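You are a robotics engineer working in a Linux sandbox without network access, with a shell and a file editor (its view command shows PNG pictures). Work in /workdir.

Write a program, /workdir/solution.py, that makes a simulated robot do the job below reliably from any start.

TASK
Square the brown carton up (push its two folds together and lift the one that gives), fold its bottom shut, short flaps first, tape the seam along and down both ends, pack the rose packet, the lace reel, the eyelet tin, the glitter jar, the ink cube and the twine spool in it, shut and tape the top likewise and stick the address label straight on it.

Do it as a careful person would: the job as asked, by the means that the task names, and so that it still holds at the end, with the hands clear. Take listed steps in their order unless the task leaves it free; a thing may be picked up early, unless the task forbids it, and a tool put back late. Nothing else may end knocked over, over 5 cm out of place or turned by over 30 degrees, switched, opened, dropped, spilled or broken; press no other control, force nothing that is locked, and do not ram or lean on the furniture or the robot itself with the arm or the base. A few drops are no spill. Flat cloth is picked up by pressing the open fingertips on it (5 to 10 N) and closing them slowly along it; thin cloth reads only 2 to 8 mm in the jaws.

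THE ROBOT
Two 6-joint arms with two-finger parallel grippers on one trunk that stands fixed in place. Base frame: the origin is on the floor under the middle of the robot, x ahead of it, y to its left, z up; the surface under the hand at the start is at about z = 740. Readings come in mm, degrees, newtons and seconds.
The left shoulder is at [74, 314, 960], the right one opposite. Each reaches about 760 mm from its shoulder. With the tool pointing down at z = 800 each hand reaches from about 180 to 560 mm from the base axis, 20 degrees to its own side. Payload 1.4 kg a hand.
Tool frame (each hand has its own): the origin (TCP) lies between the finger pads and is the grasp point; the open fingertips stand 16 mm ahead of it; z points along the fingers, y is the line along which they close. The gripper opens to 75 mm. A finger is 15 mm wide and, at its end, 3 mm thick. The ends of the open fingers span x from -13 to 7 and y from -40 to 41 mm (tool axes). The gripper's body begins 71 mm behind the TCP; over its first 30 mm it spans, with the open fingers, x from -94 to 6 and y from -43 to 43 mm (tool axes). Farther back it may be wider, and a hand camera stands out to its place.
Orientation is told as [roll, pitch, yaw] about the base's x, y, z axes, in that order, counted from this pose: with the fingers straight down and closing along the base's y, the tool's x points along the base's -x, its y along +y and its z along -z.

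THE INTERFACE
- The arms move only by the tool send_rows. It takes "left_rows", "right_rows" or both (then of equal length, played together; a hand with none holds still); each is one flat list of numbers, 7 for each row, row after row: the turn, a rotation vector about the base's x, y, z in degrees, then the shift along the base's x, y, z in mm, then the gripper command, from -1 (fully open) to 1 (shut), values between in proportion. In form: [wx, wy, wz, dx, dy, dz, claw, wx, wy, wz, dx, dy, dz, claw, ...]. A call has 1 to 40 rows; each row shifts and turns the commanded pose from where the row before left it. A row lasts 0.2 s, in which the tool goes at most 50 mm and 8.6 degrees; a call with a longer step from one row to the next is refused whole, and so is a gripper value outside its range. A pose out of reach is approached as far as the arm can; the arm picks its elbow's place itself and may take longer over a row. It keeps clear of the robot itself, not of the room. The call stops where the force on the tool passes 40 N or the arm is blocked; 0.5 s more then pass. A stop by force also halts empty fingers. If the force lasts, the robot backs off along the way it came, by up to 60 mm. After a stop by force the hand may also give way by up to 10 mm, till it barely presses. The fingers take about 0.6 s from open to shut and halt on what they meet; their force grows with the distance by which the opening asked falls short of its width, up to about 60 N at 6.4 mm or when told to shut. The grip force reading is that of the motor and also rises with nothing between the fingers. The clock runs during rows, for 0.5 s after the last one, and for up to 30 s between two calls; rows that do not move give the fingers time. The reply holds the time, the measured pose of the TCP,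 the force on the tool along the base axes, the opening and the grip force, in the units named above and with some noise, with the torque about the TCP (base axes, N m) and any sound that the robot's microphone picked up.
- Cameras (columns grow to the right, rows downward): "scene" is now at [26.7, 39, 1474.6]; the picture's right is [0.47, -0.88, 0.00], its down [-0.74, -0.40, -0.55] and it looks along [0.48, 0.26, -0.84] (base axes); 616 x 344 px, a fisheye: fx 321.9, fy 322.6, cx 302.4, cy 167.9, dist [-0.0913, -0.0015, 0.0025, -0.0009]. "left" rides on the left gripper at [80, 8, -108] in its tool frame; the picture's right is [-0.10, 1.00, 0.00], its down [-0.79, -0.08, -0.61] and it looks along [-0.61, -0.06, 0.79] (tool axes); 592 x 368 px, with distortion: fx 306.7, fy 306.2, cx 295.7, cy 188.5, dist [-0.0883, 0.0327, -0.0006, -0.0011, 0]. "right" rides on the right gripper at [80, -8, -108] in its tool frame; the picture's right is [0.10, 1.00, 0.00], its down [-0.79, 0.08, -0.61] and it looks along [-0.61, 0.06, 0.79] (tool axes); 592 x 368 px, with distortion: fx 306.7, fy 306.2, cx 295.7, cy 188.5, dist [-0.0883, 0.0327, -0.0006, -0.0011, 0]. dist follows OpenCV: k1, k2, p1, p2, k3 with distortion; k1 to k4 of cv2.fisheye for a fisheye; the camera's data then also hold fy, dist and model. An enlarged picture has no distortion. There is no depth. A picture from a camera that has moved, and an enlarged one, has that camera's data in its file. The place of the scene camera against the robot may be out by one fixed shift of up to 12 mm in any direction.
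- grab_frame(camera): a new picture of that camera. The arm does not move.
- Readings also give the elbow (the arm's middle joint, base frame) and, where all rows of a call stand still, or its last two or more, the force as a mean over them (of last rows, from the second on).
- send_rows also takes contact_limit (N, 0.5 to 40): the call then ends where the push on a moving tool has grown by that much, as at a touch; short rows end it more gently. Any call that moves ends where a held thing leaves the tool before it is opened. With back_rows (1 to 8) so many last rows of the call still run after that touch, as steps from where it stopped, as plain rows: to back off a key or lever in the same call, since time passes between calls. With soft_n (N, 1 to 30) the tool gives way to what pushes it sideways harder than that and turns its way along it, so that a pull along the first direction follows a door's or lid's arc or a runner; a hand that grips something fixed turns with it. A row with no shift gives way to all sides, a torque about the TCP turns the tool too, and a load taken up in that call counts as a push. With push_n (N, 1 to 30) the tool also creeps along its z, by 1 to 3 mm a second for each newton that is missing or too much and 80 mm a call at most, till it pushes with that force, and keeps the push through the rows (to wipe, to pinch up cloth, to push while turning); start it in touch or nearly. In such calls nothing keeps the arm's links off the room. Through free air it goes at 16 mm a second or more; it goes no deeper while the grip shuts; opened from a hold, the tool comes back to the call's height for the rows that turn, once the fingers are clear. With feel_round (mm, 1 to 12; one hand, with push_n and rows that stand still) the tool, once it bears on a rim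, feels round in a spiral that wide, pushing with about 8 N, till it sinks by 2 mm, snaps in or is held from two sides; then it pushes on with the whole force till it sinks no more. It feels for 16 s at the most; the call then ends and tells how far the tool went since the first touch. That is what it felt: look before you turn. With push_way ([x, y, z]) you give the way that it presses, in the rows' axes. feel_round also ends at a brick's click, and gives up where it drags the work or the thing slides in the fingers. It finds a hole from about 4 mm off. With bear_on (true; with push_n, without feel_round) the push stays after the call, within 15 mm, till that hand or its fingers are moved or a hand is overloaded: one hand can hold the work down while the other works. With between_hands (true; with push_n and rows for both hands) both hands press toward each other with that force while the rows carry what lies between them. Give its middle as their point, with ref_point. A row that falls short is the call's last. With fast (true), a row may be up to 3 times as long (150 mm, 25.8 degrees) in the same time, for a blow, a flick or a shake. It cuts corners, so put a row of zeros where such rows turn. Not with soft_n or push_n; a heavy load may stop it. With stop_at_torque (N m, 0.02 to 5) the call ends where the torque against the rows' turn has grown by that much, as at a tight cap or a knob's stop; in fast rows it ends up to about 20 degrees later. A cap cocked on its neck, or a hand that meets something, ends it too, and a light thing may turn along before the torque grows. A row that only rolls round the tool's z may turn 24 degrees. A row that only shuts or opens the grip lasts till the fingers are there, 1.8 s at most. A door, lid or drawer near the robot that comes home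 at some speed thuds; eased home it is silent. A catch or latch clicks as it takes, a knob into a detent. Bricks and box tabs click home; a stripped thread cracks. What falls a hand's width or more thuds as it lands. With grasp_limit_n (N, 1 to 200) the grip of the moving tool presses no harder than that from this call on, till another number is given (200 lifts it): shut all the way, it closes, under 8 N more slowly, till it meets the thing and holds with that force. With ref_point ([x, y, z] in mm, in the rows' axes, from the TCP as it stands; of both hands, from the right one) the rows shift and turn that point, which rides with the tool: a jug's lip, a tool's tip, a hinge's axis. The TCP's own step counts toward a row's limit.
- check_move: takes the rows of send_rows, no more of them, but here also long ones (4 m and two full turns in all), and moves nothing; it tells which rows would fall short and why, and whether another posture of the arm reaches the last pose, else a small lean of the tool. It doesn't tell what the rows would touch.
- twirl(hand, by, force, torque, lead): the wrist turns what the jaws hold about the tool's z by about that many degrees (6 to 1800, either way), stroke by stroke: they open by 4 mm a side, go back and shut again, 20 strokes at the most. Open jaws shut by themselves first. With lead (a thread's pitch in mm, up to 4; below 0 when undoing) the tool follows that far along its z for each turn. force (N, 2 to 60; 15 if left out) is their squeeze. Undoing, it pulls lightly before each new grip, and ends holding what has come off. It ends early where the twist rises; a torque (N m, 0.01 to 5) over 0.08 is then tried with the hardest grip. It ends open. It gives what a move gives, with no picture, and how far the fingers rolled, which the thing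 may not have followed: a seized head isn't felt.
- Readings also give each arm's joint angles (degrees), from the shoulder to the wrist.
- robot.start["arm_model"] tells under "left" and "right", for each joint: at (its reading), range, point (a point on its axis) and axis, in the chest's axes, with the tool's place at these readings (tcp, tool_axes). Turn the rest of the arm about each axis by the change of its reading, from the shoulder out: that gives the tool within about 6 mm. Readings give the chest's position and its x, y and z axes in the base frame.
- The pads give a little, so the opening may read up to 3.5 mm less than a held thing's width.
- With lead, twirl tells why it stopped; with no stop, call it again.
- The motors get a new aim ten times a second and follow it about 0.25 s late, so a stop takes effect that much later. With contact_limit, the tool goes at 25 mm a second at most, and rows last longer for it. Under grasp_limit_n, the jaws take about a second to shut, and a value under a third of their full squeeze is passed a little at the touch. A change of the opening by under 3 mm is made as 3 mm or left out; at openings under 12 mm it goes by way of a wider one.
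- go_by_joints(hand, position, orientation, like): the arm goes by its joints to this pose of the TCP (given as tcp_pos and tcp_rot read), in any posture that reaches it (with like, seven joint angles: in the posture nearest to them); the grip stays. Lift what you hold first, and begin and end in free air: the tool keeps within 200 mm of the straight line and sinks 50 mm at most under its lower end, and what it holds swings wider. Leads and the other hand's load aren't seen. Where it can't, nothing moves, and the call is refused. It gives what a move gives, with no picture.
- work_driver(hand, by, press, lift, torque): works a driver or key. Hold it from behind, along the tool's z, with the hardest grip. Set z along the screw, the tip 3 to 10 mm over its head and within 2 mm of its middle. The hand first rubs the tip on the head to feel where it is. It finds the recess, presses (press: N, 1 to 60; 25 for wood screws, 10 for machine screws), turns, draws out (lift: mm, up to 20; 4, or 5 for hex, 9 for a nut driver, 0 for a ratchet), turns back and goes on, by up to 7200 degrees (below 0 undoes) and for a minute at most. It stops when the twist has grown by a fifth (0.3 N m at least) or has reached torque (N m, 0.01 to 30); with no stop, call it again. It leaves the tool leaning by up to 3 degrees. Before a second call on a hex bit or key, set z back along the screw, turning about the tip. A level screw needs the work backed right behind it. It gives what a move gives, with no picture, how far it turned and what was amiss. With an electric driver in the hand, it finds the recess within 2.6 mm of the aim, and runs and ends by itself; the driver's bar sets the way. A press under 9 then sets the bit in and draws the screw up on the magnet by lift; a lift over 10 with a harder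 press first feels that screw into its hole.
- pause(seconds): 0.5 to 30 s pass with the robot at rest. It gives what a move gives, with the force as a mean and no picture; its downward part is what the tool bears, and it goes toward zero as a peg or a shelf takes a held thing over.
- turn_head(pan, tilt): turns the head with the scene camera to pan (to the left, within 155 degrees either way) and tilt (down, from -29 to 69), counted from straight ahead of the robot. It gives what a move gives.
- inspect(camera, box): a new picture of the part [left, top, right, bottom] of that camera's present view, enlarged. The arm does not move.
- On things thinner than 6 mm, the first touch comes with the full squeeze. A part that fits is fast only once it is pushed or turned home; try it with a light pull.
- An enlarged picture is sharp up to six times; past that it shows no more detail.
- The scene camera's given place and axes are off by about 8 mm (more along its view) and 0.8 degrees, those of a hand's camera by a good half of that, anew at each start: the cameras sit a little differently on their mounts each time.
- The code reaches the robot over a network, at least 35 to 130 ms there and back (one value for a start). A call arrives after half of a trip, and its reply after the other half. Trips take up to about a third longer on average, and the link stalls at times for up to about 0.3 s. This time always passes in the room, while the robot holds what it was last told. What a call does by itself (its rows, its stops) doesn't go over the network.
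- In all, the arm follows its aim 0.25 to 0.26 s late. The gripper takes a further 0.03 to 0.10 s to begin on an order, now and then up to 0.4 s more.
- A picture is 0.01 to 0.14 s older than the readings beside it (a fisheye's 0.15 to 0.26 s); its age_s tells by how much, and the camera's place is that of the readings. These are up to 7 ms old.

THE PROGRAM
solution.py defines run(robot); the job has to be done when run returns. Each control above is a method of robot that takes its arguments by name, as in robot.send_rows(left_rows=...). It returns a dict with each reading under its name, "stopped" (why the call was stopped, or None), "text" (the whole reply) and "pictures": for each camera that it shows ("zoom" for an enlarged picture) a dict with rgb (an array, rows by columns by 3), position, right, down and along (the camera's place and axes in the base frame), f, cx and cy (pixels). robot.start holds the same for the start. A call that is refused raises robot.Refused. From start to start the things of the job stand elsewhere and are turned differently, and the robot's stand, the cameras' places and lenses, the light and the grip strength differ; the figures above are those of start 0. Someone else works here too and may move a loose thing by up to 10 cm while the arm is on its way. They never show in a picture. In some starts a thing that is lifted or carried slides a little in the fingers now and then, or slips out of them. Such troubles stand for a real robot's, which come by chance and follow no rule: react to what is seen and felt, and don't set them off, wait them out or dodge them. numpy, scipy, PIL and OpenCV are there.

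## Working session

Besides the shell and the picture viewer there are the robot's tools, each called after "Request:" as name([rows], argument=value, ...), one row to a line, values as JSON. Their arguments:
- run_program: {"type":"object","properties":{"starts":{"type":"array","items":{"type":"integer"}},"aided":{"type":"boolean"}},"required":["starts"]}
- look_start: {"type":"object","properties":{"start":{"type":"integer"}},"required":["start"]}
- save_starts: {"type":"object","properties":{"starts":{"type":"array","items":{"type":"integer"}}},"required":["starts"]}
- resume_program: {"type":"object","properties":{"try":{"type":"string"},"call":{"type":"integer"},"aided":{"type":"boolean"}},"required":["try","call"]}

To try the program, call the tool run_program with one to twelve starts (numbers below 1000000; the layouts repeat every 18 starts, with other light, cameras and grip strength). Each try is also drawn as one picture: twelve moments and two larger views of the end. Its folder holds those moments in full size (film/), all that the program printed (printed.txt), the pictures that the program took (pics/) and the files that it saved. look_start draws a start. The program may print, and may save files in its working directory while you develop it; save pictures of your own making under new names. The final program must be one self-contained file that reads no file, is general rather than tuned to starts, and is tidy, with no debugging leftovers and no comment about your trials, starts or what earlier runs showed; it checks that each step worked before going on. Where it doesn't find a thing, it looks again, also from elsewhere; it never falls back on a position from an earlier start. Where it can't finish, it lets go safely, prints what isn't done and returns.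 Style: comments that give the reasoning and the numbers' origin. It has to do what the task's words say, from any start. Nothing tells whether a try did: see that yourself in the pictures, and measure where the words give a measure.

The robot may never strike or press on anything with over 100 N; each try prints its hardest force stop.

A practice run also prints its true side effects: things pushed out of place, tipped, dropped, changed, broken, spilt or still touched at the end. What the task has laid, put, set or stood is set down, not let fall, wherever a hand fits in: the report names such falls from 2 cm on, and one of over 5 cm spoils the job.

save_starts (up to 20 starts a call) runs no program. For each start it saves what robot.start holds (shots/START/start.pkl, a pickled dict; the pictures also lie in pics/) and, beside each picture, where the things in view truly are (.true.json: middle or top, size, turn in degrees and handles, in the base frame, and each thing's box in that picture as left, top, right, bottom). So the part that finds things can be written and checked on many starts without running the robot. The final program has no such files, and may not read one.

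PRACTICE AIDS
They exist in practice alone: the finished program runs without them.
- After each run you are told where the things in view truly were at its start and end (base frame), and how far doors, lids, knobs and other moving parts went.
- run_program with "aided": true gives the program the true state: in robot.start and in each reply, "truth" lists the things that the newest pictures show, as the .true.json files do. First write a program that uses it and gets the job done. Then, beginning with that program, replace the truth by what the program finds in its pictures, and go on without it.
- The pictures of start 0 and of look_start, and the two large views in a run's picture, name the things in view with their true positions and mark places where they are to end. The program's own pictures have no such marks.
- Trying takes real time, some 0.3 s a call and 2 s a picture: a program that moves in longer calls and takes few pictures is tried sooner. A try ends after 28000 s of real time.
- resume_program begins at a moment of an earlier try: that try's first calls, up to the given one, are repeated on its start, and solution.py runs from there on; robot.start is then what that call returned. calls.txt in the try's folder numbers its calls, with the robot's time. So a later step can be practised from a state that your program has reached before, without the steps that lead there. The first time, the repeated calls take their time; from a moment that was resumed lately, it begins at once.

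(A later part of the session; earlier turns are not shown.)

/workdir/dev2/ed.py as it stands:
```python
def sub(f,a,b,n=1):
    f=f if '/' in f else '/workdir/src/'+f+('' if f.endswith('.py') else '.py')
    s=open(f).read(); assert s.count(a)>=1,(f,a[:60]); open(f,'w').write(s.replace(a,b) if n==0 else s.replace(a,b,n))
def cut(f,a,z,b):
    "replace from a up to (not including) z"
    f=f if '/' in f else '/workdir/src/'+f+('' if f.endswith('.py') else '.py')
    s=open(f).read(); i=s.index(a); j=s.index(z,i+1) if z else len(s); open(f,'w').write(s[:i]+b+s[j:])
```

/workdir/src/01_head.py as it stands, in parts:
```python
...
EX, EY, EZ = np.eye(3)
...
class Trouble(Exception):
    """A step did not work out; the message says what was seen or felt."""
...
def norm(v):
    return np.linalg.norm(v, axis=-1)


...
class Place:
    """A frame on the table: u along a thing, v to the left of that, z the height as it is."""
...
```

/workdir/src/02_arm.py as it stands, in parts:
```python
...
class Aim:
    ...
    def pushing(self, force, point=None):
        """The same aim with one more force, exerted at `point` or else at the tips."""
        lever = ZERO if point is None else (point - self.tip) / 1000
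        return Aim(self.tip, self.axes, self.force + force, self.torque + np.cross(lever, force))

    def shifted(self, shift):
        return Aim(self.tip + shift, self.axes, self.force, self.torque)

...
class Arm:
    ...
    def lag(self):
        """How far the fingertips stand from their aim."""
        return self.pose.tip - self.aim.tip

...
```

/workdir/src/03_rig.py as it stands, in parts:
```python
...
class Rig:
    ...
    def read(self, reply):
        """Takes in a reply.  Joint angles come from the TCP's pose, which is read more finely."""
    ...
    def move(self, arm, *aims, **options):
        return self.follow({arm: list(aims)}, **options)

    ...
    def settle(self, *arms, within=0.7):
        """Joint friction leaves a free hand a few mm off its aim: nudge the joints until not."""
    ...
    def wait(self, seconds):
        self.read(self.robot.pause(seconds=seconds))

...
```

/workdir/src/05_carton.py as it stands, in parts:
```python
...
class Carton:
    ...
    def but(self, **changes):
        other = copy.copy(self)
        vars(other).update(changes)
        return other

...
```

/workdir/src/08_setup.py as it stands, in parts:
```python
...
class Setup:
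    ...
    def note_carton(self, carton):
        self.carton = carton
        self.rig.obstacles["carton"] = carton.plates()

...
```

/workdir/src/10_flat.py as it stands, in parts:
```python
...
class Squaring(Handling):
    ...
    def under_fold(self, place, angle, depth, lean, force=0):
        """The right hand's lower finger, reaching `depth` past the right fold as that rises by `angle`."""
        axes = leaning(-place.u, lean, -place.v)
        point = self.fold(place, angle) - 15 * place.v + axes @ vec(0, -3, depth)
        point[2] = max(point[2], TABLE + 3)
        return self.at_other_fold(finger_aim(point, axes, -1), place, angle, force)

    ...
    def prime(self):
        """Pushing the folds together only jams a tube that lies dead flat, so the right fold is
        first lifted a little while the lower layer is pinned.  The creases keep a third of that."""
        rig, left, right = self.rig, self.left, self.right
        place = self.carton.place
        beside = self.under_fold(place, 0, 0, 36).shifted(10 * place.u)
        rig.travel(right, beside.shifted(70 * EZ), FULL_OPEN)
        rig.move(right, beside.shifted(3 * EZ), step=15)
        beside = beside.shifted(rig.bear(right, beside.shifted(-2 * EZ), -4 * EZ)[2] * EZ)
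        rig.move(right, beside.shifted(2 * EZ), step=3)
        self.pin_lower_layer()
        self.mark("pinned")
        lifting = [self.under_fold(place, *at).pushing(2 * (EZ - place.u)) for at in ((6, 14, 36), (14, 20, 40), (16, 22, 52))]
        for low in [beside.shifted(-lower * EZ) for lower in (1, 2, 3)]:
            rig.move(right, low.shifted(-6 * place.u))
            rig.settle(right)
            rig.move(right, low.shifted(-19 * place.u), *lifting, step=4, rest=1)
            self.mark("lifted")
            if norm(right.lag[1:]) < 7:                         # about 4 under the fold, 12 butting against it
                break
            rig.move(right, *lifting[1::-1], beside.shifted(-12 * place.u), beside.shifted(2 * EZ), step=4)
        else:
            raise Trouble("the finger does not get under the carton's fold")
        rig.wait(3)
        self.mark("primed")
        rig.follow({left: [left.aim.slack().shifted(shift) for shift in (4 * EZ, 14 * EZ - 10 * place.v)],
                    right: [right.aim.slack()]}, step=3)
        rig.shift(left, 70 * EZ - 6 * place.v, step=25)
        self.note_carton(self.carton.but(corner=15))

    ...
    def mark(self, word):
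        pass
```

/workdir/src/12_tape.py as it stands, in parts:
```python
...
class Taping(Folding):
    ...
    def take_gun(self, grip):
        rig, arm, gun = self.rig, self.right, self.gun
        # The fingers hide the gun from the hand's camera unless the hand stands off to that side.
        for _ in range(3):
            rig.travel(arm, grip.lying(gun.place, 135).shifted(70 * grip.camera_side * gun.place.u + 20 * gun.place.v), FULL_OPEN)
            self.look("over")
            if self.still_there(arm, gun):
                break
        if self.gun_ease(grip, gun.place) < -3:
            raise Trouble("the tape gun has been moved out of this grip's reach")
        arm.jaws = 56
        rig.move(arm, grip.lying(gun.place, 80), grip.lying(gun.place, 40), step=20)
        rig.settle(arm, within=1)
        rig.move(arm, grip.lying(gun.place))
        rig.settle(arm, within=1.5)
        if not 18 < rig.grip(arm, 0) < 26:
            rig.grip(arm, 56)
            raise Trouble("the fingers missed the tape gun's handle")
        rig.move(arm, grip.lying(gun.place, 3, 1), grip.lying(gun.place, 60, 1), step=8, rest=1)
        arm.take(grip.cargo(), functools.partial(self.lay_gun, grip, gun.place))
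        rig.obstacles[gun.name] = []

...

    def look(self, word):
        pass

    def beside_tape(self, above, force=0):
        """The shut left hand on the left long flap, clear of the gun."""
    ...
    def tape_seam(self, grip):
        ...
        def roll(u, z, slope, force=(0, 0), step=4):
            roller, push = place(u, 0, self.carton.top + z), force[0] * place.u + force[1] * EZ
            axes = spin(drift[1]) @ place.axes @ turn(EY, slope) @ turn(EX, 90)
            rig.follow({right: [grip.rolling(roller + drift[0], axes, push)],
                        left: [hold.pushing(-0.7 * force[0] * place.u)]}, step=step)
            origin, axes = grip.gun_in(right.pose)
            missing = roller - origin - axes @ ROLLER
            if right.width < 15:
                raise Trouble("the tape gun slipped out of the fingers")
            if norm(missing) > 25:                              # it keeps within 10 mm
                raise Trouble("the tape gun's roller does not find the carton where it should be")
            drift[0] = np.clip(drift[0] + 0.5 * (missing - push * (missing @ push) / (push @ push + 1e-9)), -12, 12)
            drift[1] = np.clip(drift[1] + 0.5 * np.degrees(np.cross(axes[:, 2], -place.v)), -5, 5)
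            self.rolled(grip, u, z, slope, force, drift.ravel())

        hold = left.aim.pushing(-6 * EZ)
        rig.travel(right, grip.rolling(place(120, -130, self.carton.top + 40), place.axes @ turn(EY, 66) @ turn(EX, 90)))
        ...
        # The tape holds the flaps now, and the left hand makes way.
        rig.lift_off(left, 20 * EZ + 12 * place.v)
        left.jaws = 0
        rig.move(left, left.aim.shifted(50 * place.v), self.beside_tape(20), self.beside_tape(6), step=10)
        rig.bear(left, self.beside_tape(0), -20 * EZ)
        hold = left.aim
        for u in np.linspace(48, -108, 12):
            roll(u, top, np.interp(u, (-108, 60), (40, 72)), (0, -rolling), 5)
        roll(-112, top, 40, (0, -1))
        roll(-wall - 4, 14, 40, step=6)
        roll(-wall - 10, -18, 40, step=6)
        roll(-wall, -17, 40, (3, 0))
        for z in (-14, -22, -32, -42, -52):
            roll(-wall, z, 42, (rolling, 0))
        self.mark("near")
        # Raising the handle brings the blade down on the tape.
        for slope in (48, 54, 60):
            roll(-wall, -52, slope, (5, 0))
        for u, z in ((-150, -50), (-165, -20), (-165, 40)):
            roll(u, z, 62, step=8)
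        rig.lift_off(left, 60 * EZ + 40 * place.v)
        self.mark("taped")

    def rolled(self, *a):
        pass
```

```bash
cd /workdir; grep -h "@ lifted\|@ pinned" runs/08[5-9]*/out.txt runs/09*/out.txt | cut -c1-210
```

```text
  @ pinned 180 t356 [471.0, -39.0, 742.0] -93.0 0 | l [ 0.8 -2.6  1.5] F[ 0. -2. 13.] w73.2 | r [-0.3 -1.1 -0.3] F[1. 0. 0.] w75.0
  @ pinned 186 t347 [434.0, -30.0, 742.0] -94.0 0 | l [ 0.4 -4.9  2.1] F[ 1. -1. 11.] w74.5 | r [0.1 0.1 1.6] F[ 1. -0. -1.] w74.9
  @ pinned 186 t373 [418.0, -35.0, 742.0] -92.0 0 | l [-0.4 -2.2  1.3] F[-0.  1. 13.] w74.4 | r [-1.8  0.7 -1.1] F[ 1. -1.  0.] w74.7
  @ pinned 189 t371 [430.0, 94.0, 742.0] -94.0 0 | l [ 1.3 -2.6  1.2] F[-0. -2. 15.] w73.3 | r [ 1.   0.  -0.1] F[1. 0. 2.] w74.9
  @ pinned 168 t330 [412.0, -42.0, 742.0] -94.0 0 | l [-0.7 -2.4  0.8] F[ 0.  0. 13.] w74.0 | r [-0.4 -1.4  1.1] F[ 0. -0. -1.] w75.0
  @ pinned 193 t376 [424.0, 95.0, 742.0] -92.0 0 | l [ 0.3 -2.7  1.2] F[ 2. -2. 12.] w73.3 | r [1.8 0.5 1.1] F[ 0. -0.  2.] w74.9
  @ lifted 200 t386 [422.0, 102.0, 742.0] -91.0 0 rw=8.1 lw=8.1 | l [-0.7  0.1  0.8] F[ 1.  0. 13.] w73.3 | r [ 3.7 -8.1 -7.6] F[ 1. -6.  2.] w74.9
  @ lifted 208 t400 [421.0, 104.0, 742.0] -90.0 0 rw=9.1 lw=9.1 | l [-1.1  0.9  1. ] F[ 0.  1. 14.] w73.3 | r [ 1.  -6.6 -4.4] F[-2. -4.  1.] w74.9
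  @ lifted 214 t413 [421.0, 105.0, 742.0] -90.0 0 rw=9.1 lw=9.1 | l [-1.2  1.4  0.9] F[ 0.  1. 13.] w73.3 | r [-0.1 -5.4 -4.6] F[ 0. -4.  0.] w74.9
  @ pinned 253 t490 [420.0, 98.0, 742.0] -91.0 0 | l [ 0.3 -3.3  1.3] F[ 1.  0. 16.] w73.3 | r [ 0.4 -0.6 -0.8] F[-0.  1. -0.] w74.9
  @ lifted 256 t496 [420.0, 98.0, 742.0] -91.0 0 rw=14 lw=14 | l [ 0.2 -3.2  1.3] F[ 0.  0. 15.] w73.3 | r [ 0.3 -3.  -2.6] F[-2. -2. -1.] w74.9
  @ pinned 179 t346 [417.0, -50.0, 742.0] -94.0 0 | l [ 0.1 -0.9  0.6] F[-0.  1. 12.] w73.8 | r [-0.5  0.5 -0. ] F[ 1. -1. -1.] w75.0
  @ lifted 184 t354 [417.0, -48.0, 742.0] -94.0 0 lw=13.7 | l [-0.3 -0.5  0.6] F[ 0.  1. 14.] w73.8 | r [ 1.9 -3.7 -3.2] F[-2. -1. -0.] w75.0
```

```bash
cd /workdir/runs/094_start47; ls m*lifted* m*pinned*; python3 - <<'E'
import cv2,numpy as np
ims=[cv2.resize(cv2.imread(f)[90:250,200:480],None,fx=3,fy=3,interpolation=cv2.INTER_CUBIC) for f in ['m193_pinned.png','m200_lifted.png','m214_lifted.png','m256_lifted.png']]
cv2.imwrite('/tmp/a.png',np.vstack([np.hstack(ims[:2]),np.hstack(ims[2:])]))
E
sed -n 186,260p calls.txt | cut -c1-150
```

```text
m193_pinned.png
m200_lifted.png
m208_lifted.png
m214_lifted.png
m253_pinned.png
m256_lifted.png
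186 368.4 s send_rows
187 369.2 s send_rows
188 370.0 s send_rows
189 370.8 s send_rows
190 373.2 s send_rows
191 374.6 s send_rows
192 376.2 s send_rows
193 376.4 s grab_frame
194 377.2 s send_rows
195 378.1 s send_rows
196 378.9 s send_rows
197 379.7 s send_rows
198 380.5 s send_rows
199 385.7 s send_rows
200 385.8 s grab_frame
201 390.8 s send_rows
202 391.6 s send_rows
203 392.4 s send_rows
204 393.2 s send_rows
205 394.0 s send_rows
206 394.8 s send_rows
207 400.0 s send_rows
208 400.1 s grab_frame
209 405.1 s send_rows
210 405.9 s send_rows
211 406.7 s send_rows
212 407.5 s send_rows
213 412.7 s send_rows
214 412.8 s grab_frame
215 417.9 s send_rows
216 417.9 s grab_frame
217 422.2 s send_rows
218 426.8 s send_rows
219 432.4 s send_rows
220 436.0 s send_rows
221 436.1 s grab_frame
222 436.6 s inspect
223 442.0 s send_rows
224 444.0 s send_rows
225 444.8 s send_rows
226 446.4 s send_rows
227 447.6 s send_rows
228 449.0 s send_rows
229 450.0 s send_rows
230 451.0 s send_rows
231 452.0 s send_rows
232 453.0 s send_rows
233 455.2 s send_rows
234 456.4 s send_rows
235 461.6 s send_rows
236 461.7 s grab_frame
237 462.2 s inspect
238 466.3 s send_rows
239 467.9 s send_rows
240 469.4 s send_rows
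241 470.4 s send_rows
242 471.6 s send_rows
243 477.2 s send_rows
244 478.8 s send_rows
245 480.2 s send_rows
246 481.2 s send_rows
247 483.4 s send_rows
248 484.2 s send_rows
249 485.0 s send_rows
250 487.4 s send_rows
251 488.8 s send_rows
252 490.4 s send_rows
253 490.5 s grab_frame
254 491.3 s send_rows
255 496.5 s send_rows
256 496.5 s grab_frame
257 500.1 s pause
258 500.2 s grab_frame
259 503.9 s send_rows
260 505.1 s send_rows
```

View /tmp/a.png

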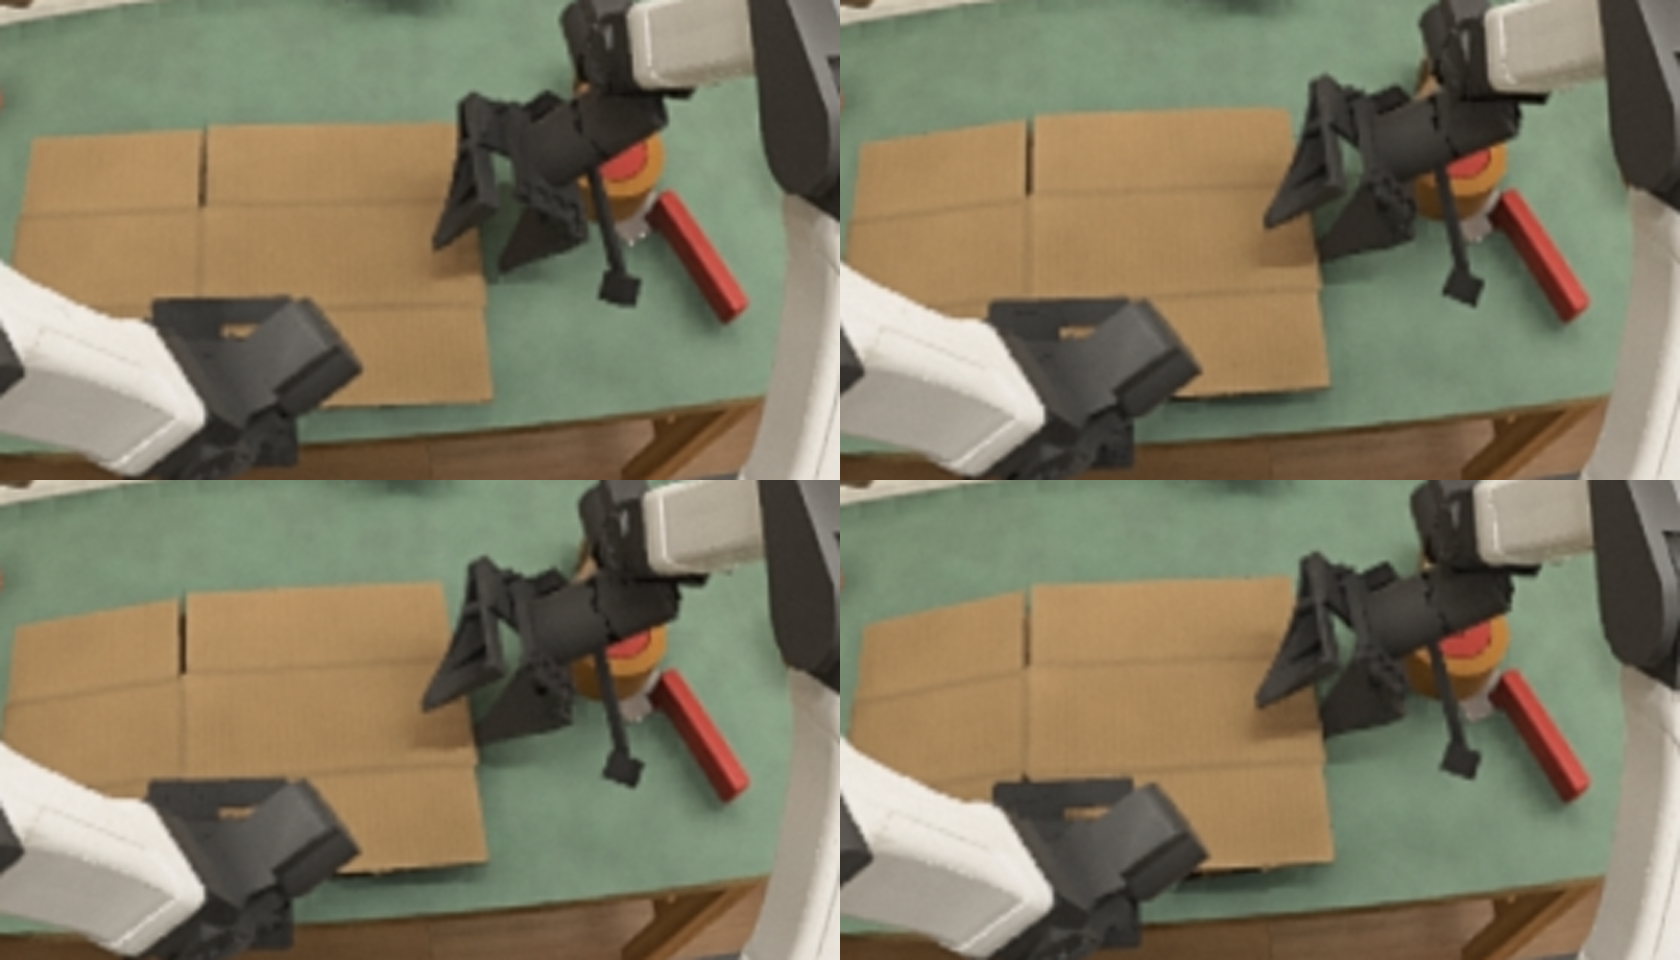

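```bash
cd /workdir/dev2; python3 - <<'E'
exec(open('ed.py').read())
cut('10_flat','''        lifting = [self.under_fold(place, *at)''','''        self.mark("primed")''','''        for further in (0, 9, 5):                               # a tip that butts the fold shoves the carton along
            place, beside = Place(place(-further, 0, 0), place.yaw), beside.shifted(-further * place.u)
            lifting = [self.under_fold(place, *at).pushing(2 * (EZ - place.u)) for at in ((6, 14, 36), (14, 20, 40), (16, 22, 52))]
            rig.move(right, beside.shifted(-EZ - 6 * place.u))
            rig.settle(right)
            rig.move(right, beside.shifted(-EZ - 21 * place.u), *lifting, step=4)
            rig.wait(3)
            self.mark("lifted")
            if norm(right.lag[1:]) < 7:                         # about 4 under the fold, 12 butting against it
                break
            rig.move(right, *lifting[1::-1], beside.shifted(-12 * place.u), beside.shifted(2 * EZ), step=4)
        else:
            raise Trouble("the finger does not get under the carton's fold")
''')
sub('10_flat','''        self.mark("primed")
''','')
sub('10_flat','self.note_carton(self.carton.but(corner=15))','self.note_carton(self.carton.but(place=place, corner=15))')
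sub('12_tape','''            self.rolled(grip, u, z, slope, force, drift.ravel())
''','''            self.rolled(grip, u, z, slope, force, drift.ravel())
            return -missing[2]
''')
cut('12_tape','''        roll(-112, top, 40, (0, -1))''','''        self.mark("near")''','''        # Pressed on within 8 mm of the top, the roller climbs back over the edge; so the top is felt.
        level = roll(-112, top, 40, (0, -1))
        roll(-wall - 4, 14, 40, step=6)
        roll(-wall - 10, level - 17, 40, step=6)
        roll(-wall, level - 16, 40, (3, 0))
        for z in (-16, -23, -31, -40, -49):
            roll(-wall, level + z, 42, (rolling, 0))
''')
sub('12_tape','roll(-wall, -52, slope, (5, 0))','roll(-wall, level - 48, slope, (5, 0))')
sub('12_tape','''            self.look("over")
''','')
sub('12_tape','''    def look(self, word):
        pass

''','')
E
cd ..; cat src/09_handling.py
```

```text
# ------------------------------------------------------------------- handling small things

GENTLE = 10                           # N: holds any of the six things and dents none
HOVER = 75                            # mm back from a grasp, where the hand's camera sees the thing


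class Grasp:
    """How a hand holds a thing: it leans by `pitch` toward `yaw`, counted from the thing's own.

    It may come down turned by `skew` and rolled by `roll`; the closing jaws then square the thing up.
    """

    def __init__(self, arm, thing, yaw, pitch, skew=0, roll=0):
        self.arm, self.thing, self.yaw, self.pitch, self.skew, self.roll = arm, thing, yaw, pitch, skew, roll
        self.opening = FULL_OPEN if skew else min(thing.size[1] + 20, FULL_OPEN)
        self.depth = 8 + abs(roll) / 3
        self.room = self.merit = None

    def at(self, place, base=TABLE, skew=0, roll=0):
        """The aim with the thing standing at a place.  A high hold leaves room to its neighbours."""
        toward = heading(place.yaw + self.yaw + skew)
        axes = turn(toward, roll) @ leaning(toward, self.pitch)
        pads = place(0, 0, base + self.thing.height - self.depth)
        return Aim(pads + axes @ vec(3, 0, 9), axes)

    def taking(self, place):
        return self.at(place, TABLE, self.skew, self.roll)

    def squared(self):
        """The same hold once the jaws have shut."""
        other = copy.copy(self)
        other.skew = other.roll = 0
        return other


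class Handling(Setup):
    """Picks things up, sets them down and drags them."""

    def fits(self, arm, aims, opening, ignore=()):
        """Room that a hand has at some aims close to the table, to limits and to other things."""
        room = arm.room(*aims)
        if room > 0:
            joints = [arm.solve(aim.tip, aim.axes)[0] for aim in aims]
            room = min(room, self.rig.gap(arm, joints, opening, TABLE - 8, ignore).min() + 3)
        return room

    def ease(self, grasp, place):
        aim = grasp.taking(place)
        aims = aim, aim.back(HOVER), aim.shifted(50 * EZ)
        return self.fits(grasp.arm, aims, grasp.opening, [grasp.thing.name])

    def grasps(self, arm, thing, place, lean=0):
        """The best grasp for each pitch that has one; first those that are roomy, square and near `lean`."""
        outward = yaw_of(place.centre - arm.points[0]) - place.yaw
        yaws = np.arange(0, 360, thing.symmetry) if thing.symmetry else outward + np.arange(-90, 91, 15)
        found = []
        for pitch in range(-10, 46, 5):
            options = [Grasp(arm, thing, yaw, pitch) for yaw in yaws]
            for yaw, skew in itertools.product(yaws if thing.symmetry else (), (-18, 18)):
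                aside = wrap(outward - yaw - skew)
                options += [Grasp(arm, thing, yaw, pitch, skew, roll) for roll in {0, 9 * np.sign(aside) * (abs(aside) > 40)}]
            for g in options:
                g.room = self.ease(g, place)
                g.merit = min(g.room, 12) - abs(wrap(g.yaw + g.skew - outward)) / 90 - (abs(g.skew) + abs(g.roll)) / 3
            found += sorted((g for g in options if g.room > thing.least_room), key=lambda g: -g.merit)[:1]
        return sorted(found, key=lambda g: abs(g.pitch - lean) / 2 - g.merit)

    def look_for(self, thing, *arms):
        """Parks the arms (or those given) and finds a thing anew, near its old place and then anywhere."""
        self.rig.park(*arms)
        others = [block for name, blocks in self.rig.obstacles.items() if name not in (thing.name, "feeder", "back")
                  for block in blocks]
        near = [block.centre + vec(x, y, 0) for block in thing.blocks() for x in (-165, 165) for y in (-165, 165)]
        yaws = (thing.place.yaw - 20, thing.place.yaw + 20) if thing is self.gun else None
        place = (self.eyes.find(self.eyes.take(around=near), thing, thing.place.centre, 130, yaws, taken=others)
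                 or self.eyes.find(self.eyes.survey(), thing, vec(470, -100, 0), (290, 600), taken=others))
        if place is None:
            raise Trouble(f"the {thing.name} is not to be seen")
        self.note(thing, place)

    def still_there(self, arm, thing):
        """Checks a thing's place with the hand's camera; False if it has been moved far."""
        old = thing.place
        yaws = (old.yaw - 12, old.yaw + 12) if thing.symmetry else None
        place = self.eyes.find(self.eyes.take(arm), thing, old.centre, 12, yaws)
        if place:
            self.note(thing, place if thing.symmetry else Place(place.centre, old.yaw))
        elif not thing.hard_to_see:
            # If the scene camera finds it unmoved, glare or shade is at fault, and that place will do.
            self.look_for(thing, arm)
            thing.hard_to_see = old.off(thing.place)[0] < 6
            return False
        thing.hard_to_see = False
        return True

    def pick(self, grasp):
        """Lifts a thing.  False, with the hand empty and clear, if the plan has to be made anew."""
        rig, arm, thing = self.rig, grasp.arm, grasp.thing
        rig.travel(arm, grasp.taking(thing.place).back(HOVER), grasp.opening)
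        if not self.still_there(arm, thing):
            return False
        aim = grasp.taking(thing.place)
        rig.move(arm, aim.back(45))
        rig.settle(arm, within=1.5)
        if rig.move(arm, aim, may_stop=True, contact_limit=18):
            rig.grip(arm, 0, GENTLE)
            if self.holds(grasp) and rig.shift(arm, 50 * EZ, rest=1, may_stop=True) and self.holds(grasp):
                middle = (thing.place(0, 0, TABLE + thing.height / 2) - aim.tip) @ aim.axes
                arm.take(vec((*middle, thing.radius)), functools.partial(self.put, grasp, thing.place.moved((0, 0, grasp.skew))))
                self.rig.obstacles[thing.name] = []
                return True
        else:
            thing.least_room = min(grasp.room + 2, 9)
        self.let_go(grasp)
        self.look_for(thing, arm)
        return False

    def holds(self, grasp):
        return -7 < grasp.arm.width - grasp.thing.size[1] < 3

    def check_hold(self, grasp):
        if grasp.arm.width < 15:
            raise Trouble(f"the {grasp.thing.name} slipped out of the fingers")

    def let_go(self, grasp):
        arm = grasp.arm
        self.rig.grip(arm, grasp.opening)
        arm.release()
        self.rig.move(arm, arm.aim.back(HOVER - 15) if arm.aim.tip[2] < TABLE + 40 else arm.aim)

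    def put(self, grasp, place):
        """Carries a held thing to a place on the table and sets it down."""
        rig, arm, aim = self.rig, grasp.arm, grasp.at(place)
        rig.travel(arm, aim.shifted(50 * EZ))
        self.check_hold(grasp)
        rig.move(arm, aim.shifted(8 * EZ))
        rig.move(arm, aim.shifted(-EZ), step=3)
        self.let_go(grasp)
        self.note(grasp.thing, place)

    def pressing(self, place, spot, yaw, pitch):
        """The aim for both fingertips to lie on a spot (u, v, z) of a thing at a place."""
        axes = leaning(heading(place.yaw + yaw), pitch)
        return Aim(place(*spot) - 7 * axes[:, 0], axes)

    def plan_drag(self, arm, start, end, spots):
        """The spot, yaw and lean with which a hand best drags the carton; None if there are none."""
        outward = np.mean([yaw_of(place.centre - arm.points[0]) - place.yaw for place in (start, end)])
        best = (-np.inf, None)
        # Upright, the hand is too stiff to keep a pressure; past 40 degrees its pads are off the board.
        for hold in itertools.product(spots, outward + vec(0, -20, 20, -40, 40), (40, 30, 20)):
            aims = [self.pressing(place, *hold) for place in (start, end)]
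            aims += [aims[0].toward(aims[1], 0.5)] + [aim.back(60) for aim in aims]
            room = self.fits(arm, aims, FULL_OPEN, ["carton"])
            if room > 1 and min(room, 12) + hold[2] / 8 > best[0]:
                best = min(room, 12) + hold[2] / 8, hold
        return best[1]

    def drag(self, arm, start, end, hold, force):
        """Presses on a thing with both fingertips and slides it; they grip better than the table."""
        rig = self.rig
        first, last = (self.pressing(place, *hold) for place in (start, end))
        rig.move(arm, first.shifted(8 * EZ))
        rig.settle(arm, within=1.5)
        height = rig.bear(arm, first, -force * EZ)[2] * EZ
        pull = 0.4 * force * unit(last.tip - first.tip + 1e-6)
        rig.move(arm, *[aim.shifted(height).pushing(pull - force * EZ) for aim in (first, last)], step=8, rest=1)
        rig.push_home(arm, force)
        rig.lift_off(arm, 20 * EZ - 45 * last.axes[:, 2])

    def room_at(self, thing, points, radius):
        """Gaps that a disc at each of some points on the table leaves to everything else."""
        terrain = self.rig.terrain
        room = np.minimum(terrain.distance(points), terrain.read(terrain.to_edge, points) + 15)
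        for name, blocks in self.rig.obstacles.items():
            for block in blocks if name != thing.name else ():
                room = np.minimum(room, block.distance(points))
        return room - radius

    def plan_move(self, thing, keep_out):
        """A grasp, and a free place outside some blocks where the left hand can take it again."""
        def rooms(points, radius):
            return self.room_at(thing, points, radius), np.min([block.distance(points) for block in keep_out], 0) - radius

        spots = grid(np.arange(225, 680, 8), np.arange(0, 580, 8), [TABLE + 10]).reshape(-1, 3)
        room, outside = rooms(spots, thing.size[1] / 2)
        stretch = np.maximum(norm(at_height(self.left.points[0], TABLE) - spots) - 450, 0)
        # Just enough room for fingers is best: that leaves the most for the things to come.
        spare = room - 30 - (thing.radius - thing.size[1] / 2) / 2
        cost = (np.maximum(-2 * spare, 0.1 * spare) + stretch / 5 + norm(spots - thing.place.centre) / 60
                + np.maximum(45 - outside, 0) / 4)
        usable = (room > 14) & (outside > 3)
        spots = spots[usable][np.argsort(cost[usable])]
        for arm in self.rig.arms:
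            near = spots[norm(spots - at_height(arm.points[0], TABLE)) < 620]
            for grasp in self.grasps(arm, thing, thing.place):
                for spot, swing in itertools.product(near[:360:3], (0, -30, 30, -60, 60)):
                    place = Place(spot, yaw_of(spot - arm.points[0]) - grasp.yaw + swing)
                    if (np.min(rooms(thing.outline(place), 0), 1) > (10, 3)).all() and self.ease(grasp.squared(), place) > 4:
                        return grasp, place
        return None

    def plan_turn(self, thing):
        """Far off, a hand can only take an oblong thing end on.  A push on its near side, close to one
        end, swings it about the other: the arm, the aims of that push and the place that it leads to."""
        start, (length, width, _) = thing.place, thing.size / 2
        for arm in sorted(self.rig.arms, key=lambda arm: norm(start.centre - arm.points[0])):
            outward = unit(at_height(start.centre - arm.points[0], 0))
            near = -np.sign(outward @ start.v)
            for swing, end, lean in itertools.product((35, 50, 20), np.sign(outward @ start.u) * vec(1, -1), (40, 30, 48)):
                pivot = start(-end * length, 0, 0)
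                places = [Place(pivot + turn(EZ, angle) @ (start.centre - pivot), start.yaw + angle)
                          for angle in -end * near * swing * vec(0, 0, 0.5, 1)]
                aims = [Aim(place(end * (length - 12), near * (width + gap), TABLE + 20), leaning(outward, lean))
                        for place, gap in zip(places, (14, 5, 5, 5))]
                aims = [aims[0].back(HOVER), *aims, aims[-1].back(HOVER)]
                if (self.room_at(thing, np.concatenate([thing.outline(place) for place in places[2:]]), 0).min() > 0
                        and self.fits(arm, aims, 0, [thing.name]) > 1 and self.grasps(arm, thing, places[-1])):
                    return arm, aims, places[-1]
        return None

    def plan_clearing(self, thing, keep_out):
        """A move that takes a close neighbour away from a thing."""
        around = Block(thing.place(0, 0, TABLE), np.eye(3), (100, 100, 50))
        others = [(thing.place.off(item.place)[0], item) for item in self.items if item.place and item is not thing]
        moves = (self.plan_move(item, keep_out + [around]) for gap, item in sorted(others, key=lambda pair: pair[0]) if gap < 125)
        return next(filter(None, moves), None)

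    def swing(self, thing, arm, aims, place):
        rig = self.rig
        rig.park(*[other for other in rig.arms if other is not arm])
        rig.travel(arm, aims[0], FULL_OPEN)
        if self.still_there(arm, thing):
            rig.grip(arm, 0)
            rig.move(arm, *aims[1:], step=6)
            self.note(thing, place)
            self.look_for(thing)

    def move_aside(self, thing, keep_out):
        """Takes a thing to the left, out of some blocks.  False if there is no way to do it now."""
        rig = self.rig
        for _ in range(6):
            hemmed_in = not any(self.grasps(arm, thing, thing.place) for arm in rig.arms)
            move = (self.plan_clearing if hemmed_in else self.plan_move)(thing, keep_out)
            if move:
                rig.park(*[arm for arm in rig.arms if arm is not move[0].arm])
                if self.pick(move[0]):
                    self.put(*move)
                    if not hemmed_in:
                        return True
            elif hemmed_in and thing.symmetry and (push := self.plan_turn(thing)):
                self.swing(thing, *push)
            else:
                break
        return False
```

```bash
cd /workdir; cat src/13_pack.py src/15_job.py src/08_setup.py
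```

```text
# ------------------------------------------------------------------- turning over, packing

FLOOR = TABLE + 2 * BOARD
GRAVITY_CENTRE = 66.0                 # above the bottom of the open carton, from its plates' areas


# The short flaps will sweep both ends of the box, so everything goes across its middle: four things
# on the floor and two on top of them.  For each: u (to the right) and v (away from the robot) where
# it is set down, the height above the floor that it stands at, and how the hand has to lean there
# (to the right, and away) to get its camera and its wrist between the flaps.  The hand cannot get
# to the long walls, so the first two are then pushed there, to the v that is given last.
PLACES = {"twine spool": (0, 6, -2, 5, 6, 62), "rose packet": (3, -12, 0, 7, 1, -59),
          "glitter jar": (-10, 3, -1, 2, 6, None), "ink cube": (36, 9, 0, 20, 8, None),
          "eyelet tin": (-4, 33, 36, 2, 13, None), "lace reel": (-4, -33, 36, 4, -10, None)}


class Packing(Taping):
    """Turns the carton right way up and fills it."""

    def quarter_turn(self):
        """Tips the carton away from the robot, squeezed between the two hands' shut fingertips.

        They hold it at its centre of gravity, so their friction is enough for it to follow as they
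        twist by 77 degrees; the table does the rest.  Returns where the hands left that centre.
        """
        rig, place, height = self.rig, self.seam(), LENGTH / 2 + BOARD
        # Of the spots that are held: u, and how far ahead the edge is that the carton tips over.
        along, ahead = (self.off_middle(), GRAVITY_CENTRE) if self.carton.on_end else (0, height)
        inward = {arm: -arm.side * place.v for arm in rig.arms}
        spots = {arm: place(along, 0, TABLE) - (WIDTH / 2 + BOARD + 1) * way for arm, way in inward.items()}

        def aim(arm, u, z, twist, out=0, force=0):
            return Aim(spots[arm] + u * place.u + z * EZ - out * inward[arm],
                       turn(place.v, twist) @ leaning(inward[arm], 48, -place.u)).pushing(force * inward[arm])

        def both(*stages, **options):
            rig.follow({arm: [aim(arm, *stage) for stage in stages] for arm in rig.arms}, **options)

        for arm in rig.arms:
            rig.travel(arm, aim(arm, 0, height + 15, -55, 28), 0)
        both((0, height, -55, 8))
        rig.settle(*rig.arms, within=1.5)
        both((0, height, -55), (0, height, -55, -2, 3), step=3, rest=1)
        for arm, way in inward.items():
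            spots[arm] = spots[arm] + way * ((arm.pose.tip - spots[arm]) @ way)
        both((0, height, -55, 0, 15), step=4, rest=1)
        summit = np.degrees(np.arctan2(ahead, height))
        both(*[(-angle / 2.5, 8 + ahead * sin(min(angle, summit)) + height * cos(min(angle, summit)), angle - 55, 0, 15)
               for angle in (0, 15, 30, 45, 60, 77)], step=6)
        self.mark("turned")
        both((-22, ahead + 27, 22, 0, 15), (0, ahead + 2, 22, 0, 15), step=4, rest=1)
        self.mark("landed")
        if max((arm.lag @ way for arm, way in inward.items())) > 12:
            raise Trouble("the carton slipped from between the hands")
        both((0, ahead + 2, 22), (0, ahead + 2, 22, 10), step=4)
        both((0, ahead + 30, 0, 40))
        return place(along, 0, 0)

    def off_middle(self):
        """Where the centre of gravity lies along u when the carton stands on end."""
        return (LONG_WALL + BOARD) / 2 - GRAVITY_CENTRE

    def turn_over(self):
        """Bottom up and right way up, the carton has the same outline; only the tape tells which it is."""
        held = self.carton.place.centre
        for _ in range(5):
            place, corner = Place(held, self.seam().yaw), self.carton.corner
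            shut = Carton(place, corner=corner, short=(90, 90), long=(90, 90))
            self.see_carton(["corner"], [shut, shut.but(place=Place(place(-self.off_middle(), 0, 0), place.yaw), on_end=True)])
            if not self.carton.on_end and self.taped_share() < 0.5:
                self.note_carton(Carton(self.carton.place, corner=self.carton.corner, shut_below=True))
                return self.see_carton(["corner"])
            held = self.quarter_turn()
        raise Trouble("the carton does not turn over")

    def crosswise(self):
        """The carton's place with u to the right."""
        return Place(self.carton.place.centre, -90 + wrap(self.carton.place.yaw + 90, 180))

    def way_in(self, aim):
        """Aims from above the flaps down to near one in the box.  High up, the hand must lean to reach."""
        outward, box = unit(at_height(aim.tip - self.left.points[0], 0)), self.crosswise()
        # It comes in a little aside, so that neither its camera nor its back can land on a flap.
        near = aim.shifted(30 * EZ + np.interp((aim.tip - box.centre) @ box.u, (36, 60), (11, -6)) * box.u)
        return [Aim(at_height(near.tip + share * (box.centre - near.tip), TABLE + z), turn(np.cross(outward, EZ), lean) @ aim.axes)
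                for z, lean, share in ((235, 16, 0.5), (165, 5, 0.3), (115, 0, 0))] + [near]

    def box_axes(self, lean, roll):
        u = self.crosswise().u
        return turn(u, roll) @ leaning(u, lean)

    def in_box(self, grasp):
        """The aim that sets a held thing on its place, tilted as far as the hand leans otherwise than it did."""
        box, thing = self.crosswise(), grasp.thing
        u, v, height, lean, roll, _ = PLACES[thing.name]
        upright = grasp.at(Place(ZERO, box.yaw - grasp.yaw), 0)
        rotation = self.box_axes(lean, roll) @ upright.axes.T
        foot = box(u, v, FLOOR + height + thing.size[0] / 2 * norm(rotation[:2, 2]))
        return Aim(foot + rotation @ upright.tip, rotation @ upright.axes)

    def take_for_packing(self, thing):
        """Picks a thing up with a lean that suits its place in the box, if need be after moving it."""
        box, lean, moved = self.crosswise(), PLACES[thing.name][3], False
        round_carton = [Block(box(200, 0, TABLE), box.axes, (LENGTH / 2 + 255, 190, 50))]
        for _ in range(7):
            grasp = next((g for g in self.grasps(self.left, thing, thing.place, lean) if abs(g.pitch - lean) < 17), None)
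            if grasp and (moved or grasp.merit > 2):
                if self.pick(grasp):
                    return grasp
            elif self.move_aside(thing, round_carton) or grasp:
                moved = True
            else:
                break
        raise Trouble(f"the left hand gets no hold on the {thing.name}")

    def set_in_box(self, thing):
        """Leaves the hand in the box, above the thing, and returns the aim at which it let go."""
        rig, arm = self.rig, self.left
        grasp = self.take_for_packing(thing)
        self.see_carton(park=False)
        aim = self.in_box(grasp)
        way = self.way_in(aim)
        rig.travel(arm, way[0])
        self.check_hold(grasp)
        rig.move(arm, *way[1:3], step=15)
        rig.settle(arm, within=1.5)
        rig.move(arm, way[3], aim.shifted(12 * EZ), step=8)
        rig.move(arm, aim.shifted(-EZ), step=3)
        self.mark("set")
        rig.grip(arm, thing.size[1] + 6)
        arm.release()
        self.note(thing, None)
        rig.move(arm, aim.shifted(22 * EZ), way[3], step=8)
        return aim

    def pushes(self, thing, u, v):
        """Pairs of aims between which the shut fingers push a thing from a spot to its place in the box:
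        with their sloping backs to a wall, and with their flat sides out of the right flap's way."""
        def touching(point, u, v):
            axes = self.box_axes(np.interp(u + point[0], (-20, 29, 60, 85), (0, 18, 36, 44)), np.interp(v, (-58, -30, -4, 16, 56), (-17, -2, 0, 10, 20)))
            return Aim(self.crosswise()(u, v, FLOOR + top) - axes @ point, axes)

        goal, _, height, _, _, wall = PLACES[thing.name]
        (length, width, _), top, pairs = thing.size / 2, height + thing.height, []
        if wall and abs(wall) - abs(v) > 5:
            side = np.sign(wall)
            pairs.append([touching(vec(-3, 7 * side, -11), u, at - side * width) for at in (v - 6 * side, wall + 2 * side)])
        elif u + length > LENGTH / 2 - np.sqrt(FLAP**2 - (SHORT_WALL - BOARD / 2 - top)**2):
            pairs.append([touching(vec(6, 0, -11), at + length, np.clip(v, -54, 54)) for at in (u + 9, goal)])
        return pairs

    def push(self, start, end, inside):
        """Makes one such push, and leaves the hand above where it ended."""
        rig, arm, way = self.rig, self.left, self.way_in(start)
        if not inside:
            rig.travel(arm, way[0], 0)
            rig.move(arm, *way[1:3], step=15)
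        if arm.jaws:
            rig.grip(arm, 0)
        rig.move(arm, way[3], start.shifted(16 * EZ), start, step=8)
        rig.move(arm, end, step=4)
        rig.settle(arm, within=1.5)
        self.mark("pushed")
        clear = end.shifted(6 * EZ + 5 * unit(start.tip - end.tip))
        rig.move(arm, clear, self.way_in(clear)[3], step=8)
        return clear

    def see_in_box(self, thing):
        """A thing's u and v in the box, or None.  The near flap hides it from the scene camera."""
        for v, roll in ((20, 20), (-15, 5)):                     # what glares from one side may not from another
            box = self.crosswise()
            self.rig.travel(self.left, Aim(box(-30, v, TABLE + 240), turn(box.u, roll) @ leaning(heading(box.yaw + 15), 20 - roll)), FULL_OPEN)
            view = self.eyes.take(self.left)
            found = self.eyes.find(view, thing, box.centre, 100, base=FLOOR + PLACES[thing.name][2])
            self.packed(thing, view, found)
            self.see_carton()
            if found:
                return tuple((found.centre - self.carton.place.centre) @ self.crosswise().axes)[:2]
        return None

    def pack(self, thing):
        # Nearer than for taping, so that the hand reaches into the carton upright.
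        station = vec(max(345, self.rig.terrain.near_edge + 65), max(self.work[1], -25), 0)
        spot = None
        for _ in range(3):
            self.bring(90, station, 2)                           # pushing may have shifted it
            last = None
            if thing.place:
                last, spot = self.set_in_box(thing), PLACES[thing.name][:2]
            for start, end in self.pushes(thing, *spot) if spot else ():
                last = self.push(start, end, inside=last is not None)
            if last:
                self.rig.move(self.left, *self.way_in(last)[::-1], step=20)
            spot = self.see_in_box(thing)
            if spot is None:
                print(f"The {thing.name} was let go in the carton, but does not show upright there.")
            if spot is None or not self.pushes(thing, *spot):
                return

    def packed(self, *a):
        pass


# -------------------------------------------------------------------------------- the job

class Job(Labelling):
    """Puts the steps in order.  Each begins with a look, so it can be tried again."""

    def shut_and_tape(self, centre, lift):
        for deepest in (158, 163, 166):
            self.attempt(self.bring, 90, self.carton.place.centre, lift)
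            self.attempt(self.fold_shorts, deepest)
            self.attempt(self.bring, 180, centre, lift)
            if self.attempt(self.tape_shut, centre):
                return
        raise Trouble("the long flaps jam on the short ones")

    def steps(self):
        attempt = self.attempt
        return [("finding the things", lambda: (attempt(self.calibrate), attempt(self.survey))),
                ("making room", lambda: attempt(self.make_room)),
                ("squaring the carton up", lambda: attempt(self.erect, tries=4)),
                ("shutting and taping the bottom", lambda: self.shut_and_tape(self.work, 16)),
                ("turning the carton over", lambda: attempt(self.turn_over)),
                *[(f"packing the {name}", functools.partial(attempt, self.pack, item))
                  for name in PLACES for item in self.items if item.name == name],
                # Filled, it is slid, not lifted; farther left, the gun gets down its lower near end.
                ("shutting and taping the top", lambda: self.shut_and_tape(vec(WORK_X + 12, 28, 0), 2)),
                ("putting the tape gun back", lambda: attempt(self.return_gun)),
                ("sticking the label on", lambda: attempt(self.stick_label))]


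def run(robot):
    job = Job(robot)
    steps = job.steps()
    try:
        while steps:
            steps[0][1]()
            steps.pop(0)
        job.rig.park()
        print("The carton is packed, taped and labelled.")
    except (Trouble, robot.Refused, ValueError) as trouble:
        print(f"Giving up: {trouble}.  Not done: {', '.join(name for name, _ in steps)}.")


# ---------------------------------------------------------------------------- getting ready

class Setup:
    """What the robot knows of the table, and how it comes to know it."""

    def __init__(self, robot):
        self.rig = Rig(robot)
        self.eyes = Eyes(self.rig)
        self.left, self.right = self.rig.arms
        *self.items, self.gun, self.label = things_of_the_job()
        self.carton = None

    def attempt(self, step, *args, tries=3):
        """Does a step; if it fails, gets the hands clear and tries again."""
        for left in reversed(range(tries)):
            try:
                return step(*args)
            except (Trouble, self.rig.robot.Refused, ValueError) as trouble:       # the last from a fit to an empty picture
                print(f"At {self.rig.reply['clock']:.0f} s: {trouble}.")
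                self.withdraw()
                if not left:
                    raise

    def withdraw(self):
        """Lets go of any flap, backs both hands off, puts back what they carry, and parks them."""
        rig = self.rig
        for arm in rig.arms[::-1]:                              # the left hand tends to be the one that holds
            if arm.put_back and arm.width < 15:                 # it has fallen out
                arm.release()
            if 1.5 < arm.width < 6:
                rig.grip(arm, 35)
            rig.back_off(arm)
        for arm in rig.arms * 2:                                # one may have to wait for the other
            with contextlib.suppress(Trouble):
                if arm.put_back:
                    arm.put_back()
                rig.park(arm)

    def note(self, thing, place):
        """Remembers where a thing lies, or with None that it has left the table."""
        thing.place = place
        self.rig.obstacles[thing.name] = thing.blocks() if place else []

    def note_carton(self, carton):
        self.carton = carton
        self.rig.obstacles["carton"] = carton.plates()

    def calibrate(self):
        """Both hands look at the flat carton from many postures; that shows their errors."""
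        rig, eyes = self.rig, self.eyes
        rig.park()
        rig.read(rig.robot.turn_head(**HEAD))
        eyes.latest.clear()
        rig.obstacles["back"] = [Block(vec(900, 0, 900), np.eye(3), (340, 900, 300))]
        place = eyes.find_flat_carton()
        halves = [[place(u + a, b, TABLE) for a in (-135, 135) for b in (-165, 165)] for u in (-15, 185)]
        views = [eyes.take(around=half) for half in halves]
        outline, normals = flat_outline()
        beside = place.centre + ((outline + 25 * normals) * (1, 1, 0) + TABLE * EZ) @ place.axes.T
        for arm in rig.arms:
            for joints in eyes.viewpoints(arm, place, 15):
                try:
                    rig.travel(arm, Aim(*arm.chain(joints)[:2]), FULL_OPEN)
                except Trouble:
                    continue                                    # one view less does no harm
                views.append(eyes.take(arm))
            rig.park(arm)
            eyes.learn_table([view for view in views if view.arm is arm], beside)
        if place.off(eyes.find_flat_carton())[0] > 8:
            raise Trouble("the carton was moved while the cameras looked at it")
        self.views = views
        self.note_carton(Carton(eyes.calibrate(views, place), lying=True, corner=2))
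        for arm in rig.arms:
            rig.forget_aim(arm, told=arm.told)

    def survey(self):
        """Finds everything on the table."""
        rig, eyes = self.rig, self.eyes
        rig.park()
        view = self.view = eyes.survey()
        known = self.carton.plates()
        searches = [(self.gun, vec(390, -500, 0), (220, 260), (-45, 55)), (self.label, vec(650, -280, 0), (190, 240), None)]
        for thing, centre, reach, yaws in searches + [(item, vec(470, 70, 0), (290, 420), None) for item in self.items]:
            self.note(thing, eyes.find(view, thing, centre, reach, yaws, taken=known))
            if thing.place is None:
                raise Trouble(f"the {thing.name} is not to be seen")
            if thing is not self.label:
                known += thing.blocks()
        feeder = self.feeder()
        rig.obstacles["feeder"] = [Block(feeder(25, 0, TABLE + 36), feeder.axes, (61, 63, 36))]
        rig.terrain = Terrain(eyes, view, known + rig.obstacles["feeder"])
        # The instruction card leans back from 485 mm behind the table's near edge.
        rig.obstacles["back"] = [Block(vec(rig.terrain.near_edge + 700, 0, 880), np.eye(3), (200, 900, 140))]

    def feeder(self):
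        """The label's place, with u pointing into its feeder."""
        return Place(self.label.place.centre, wrap(self.label.place.yaw, 180))
```

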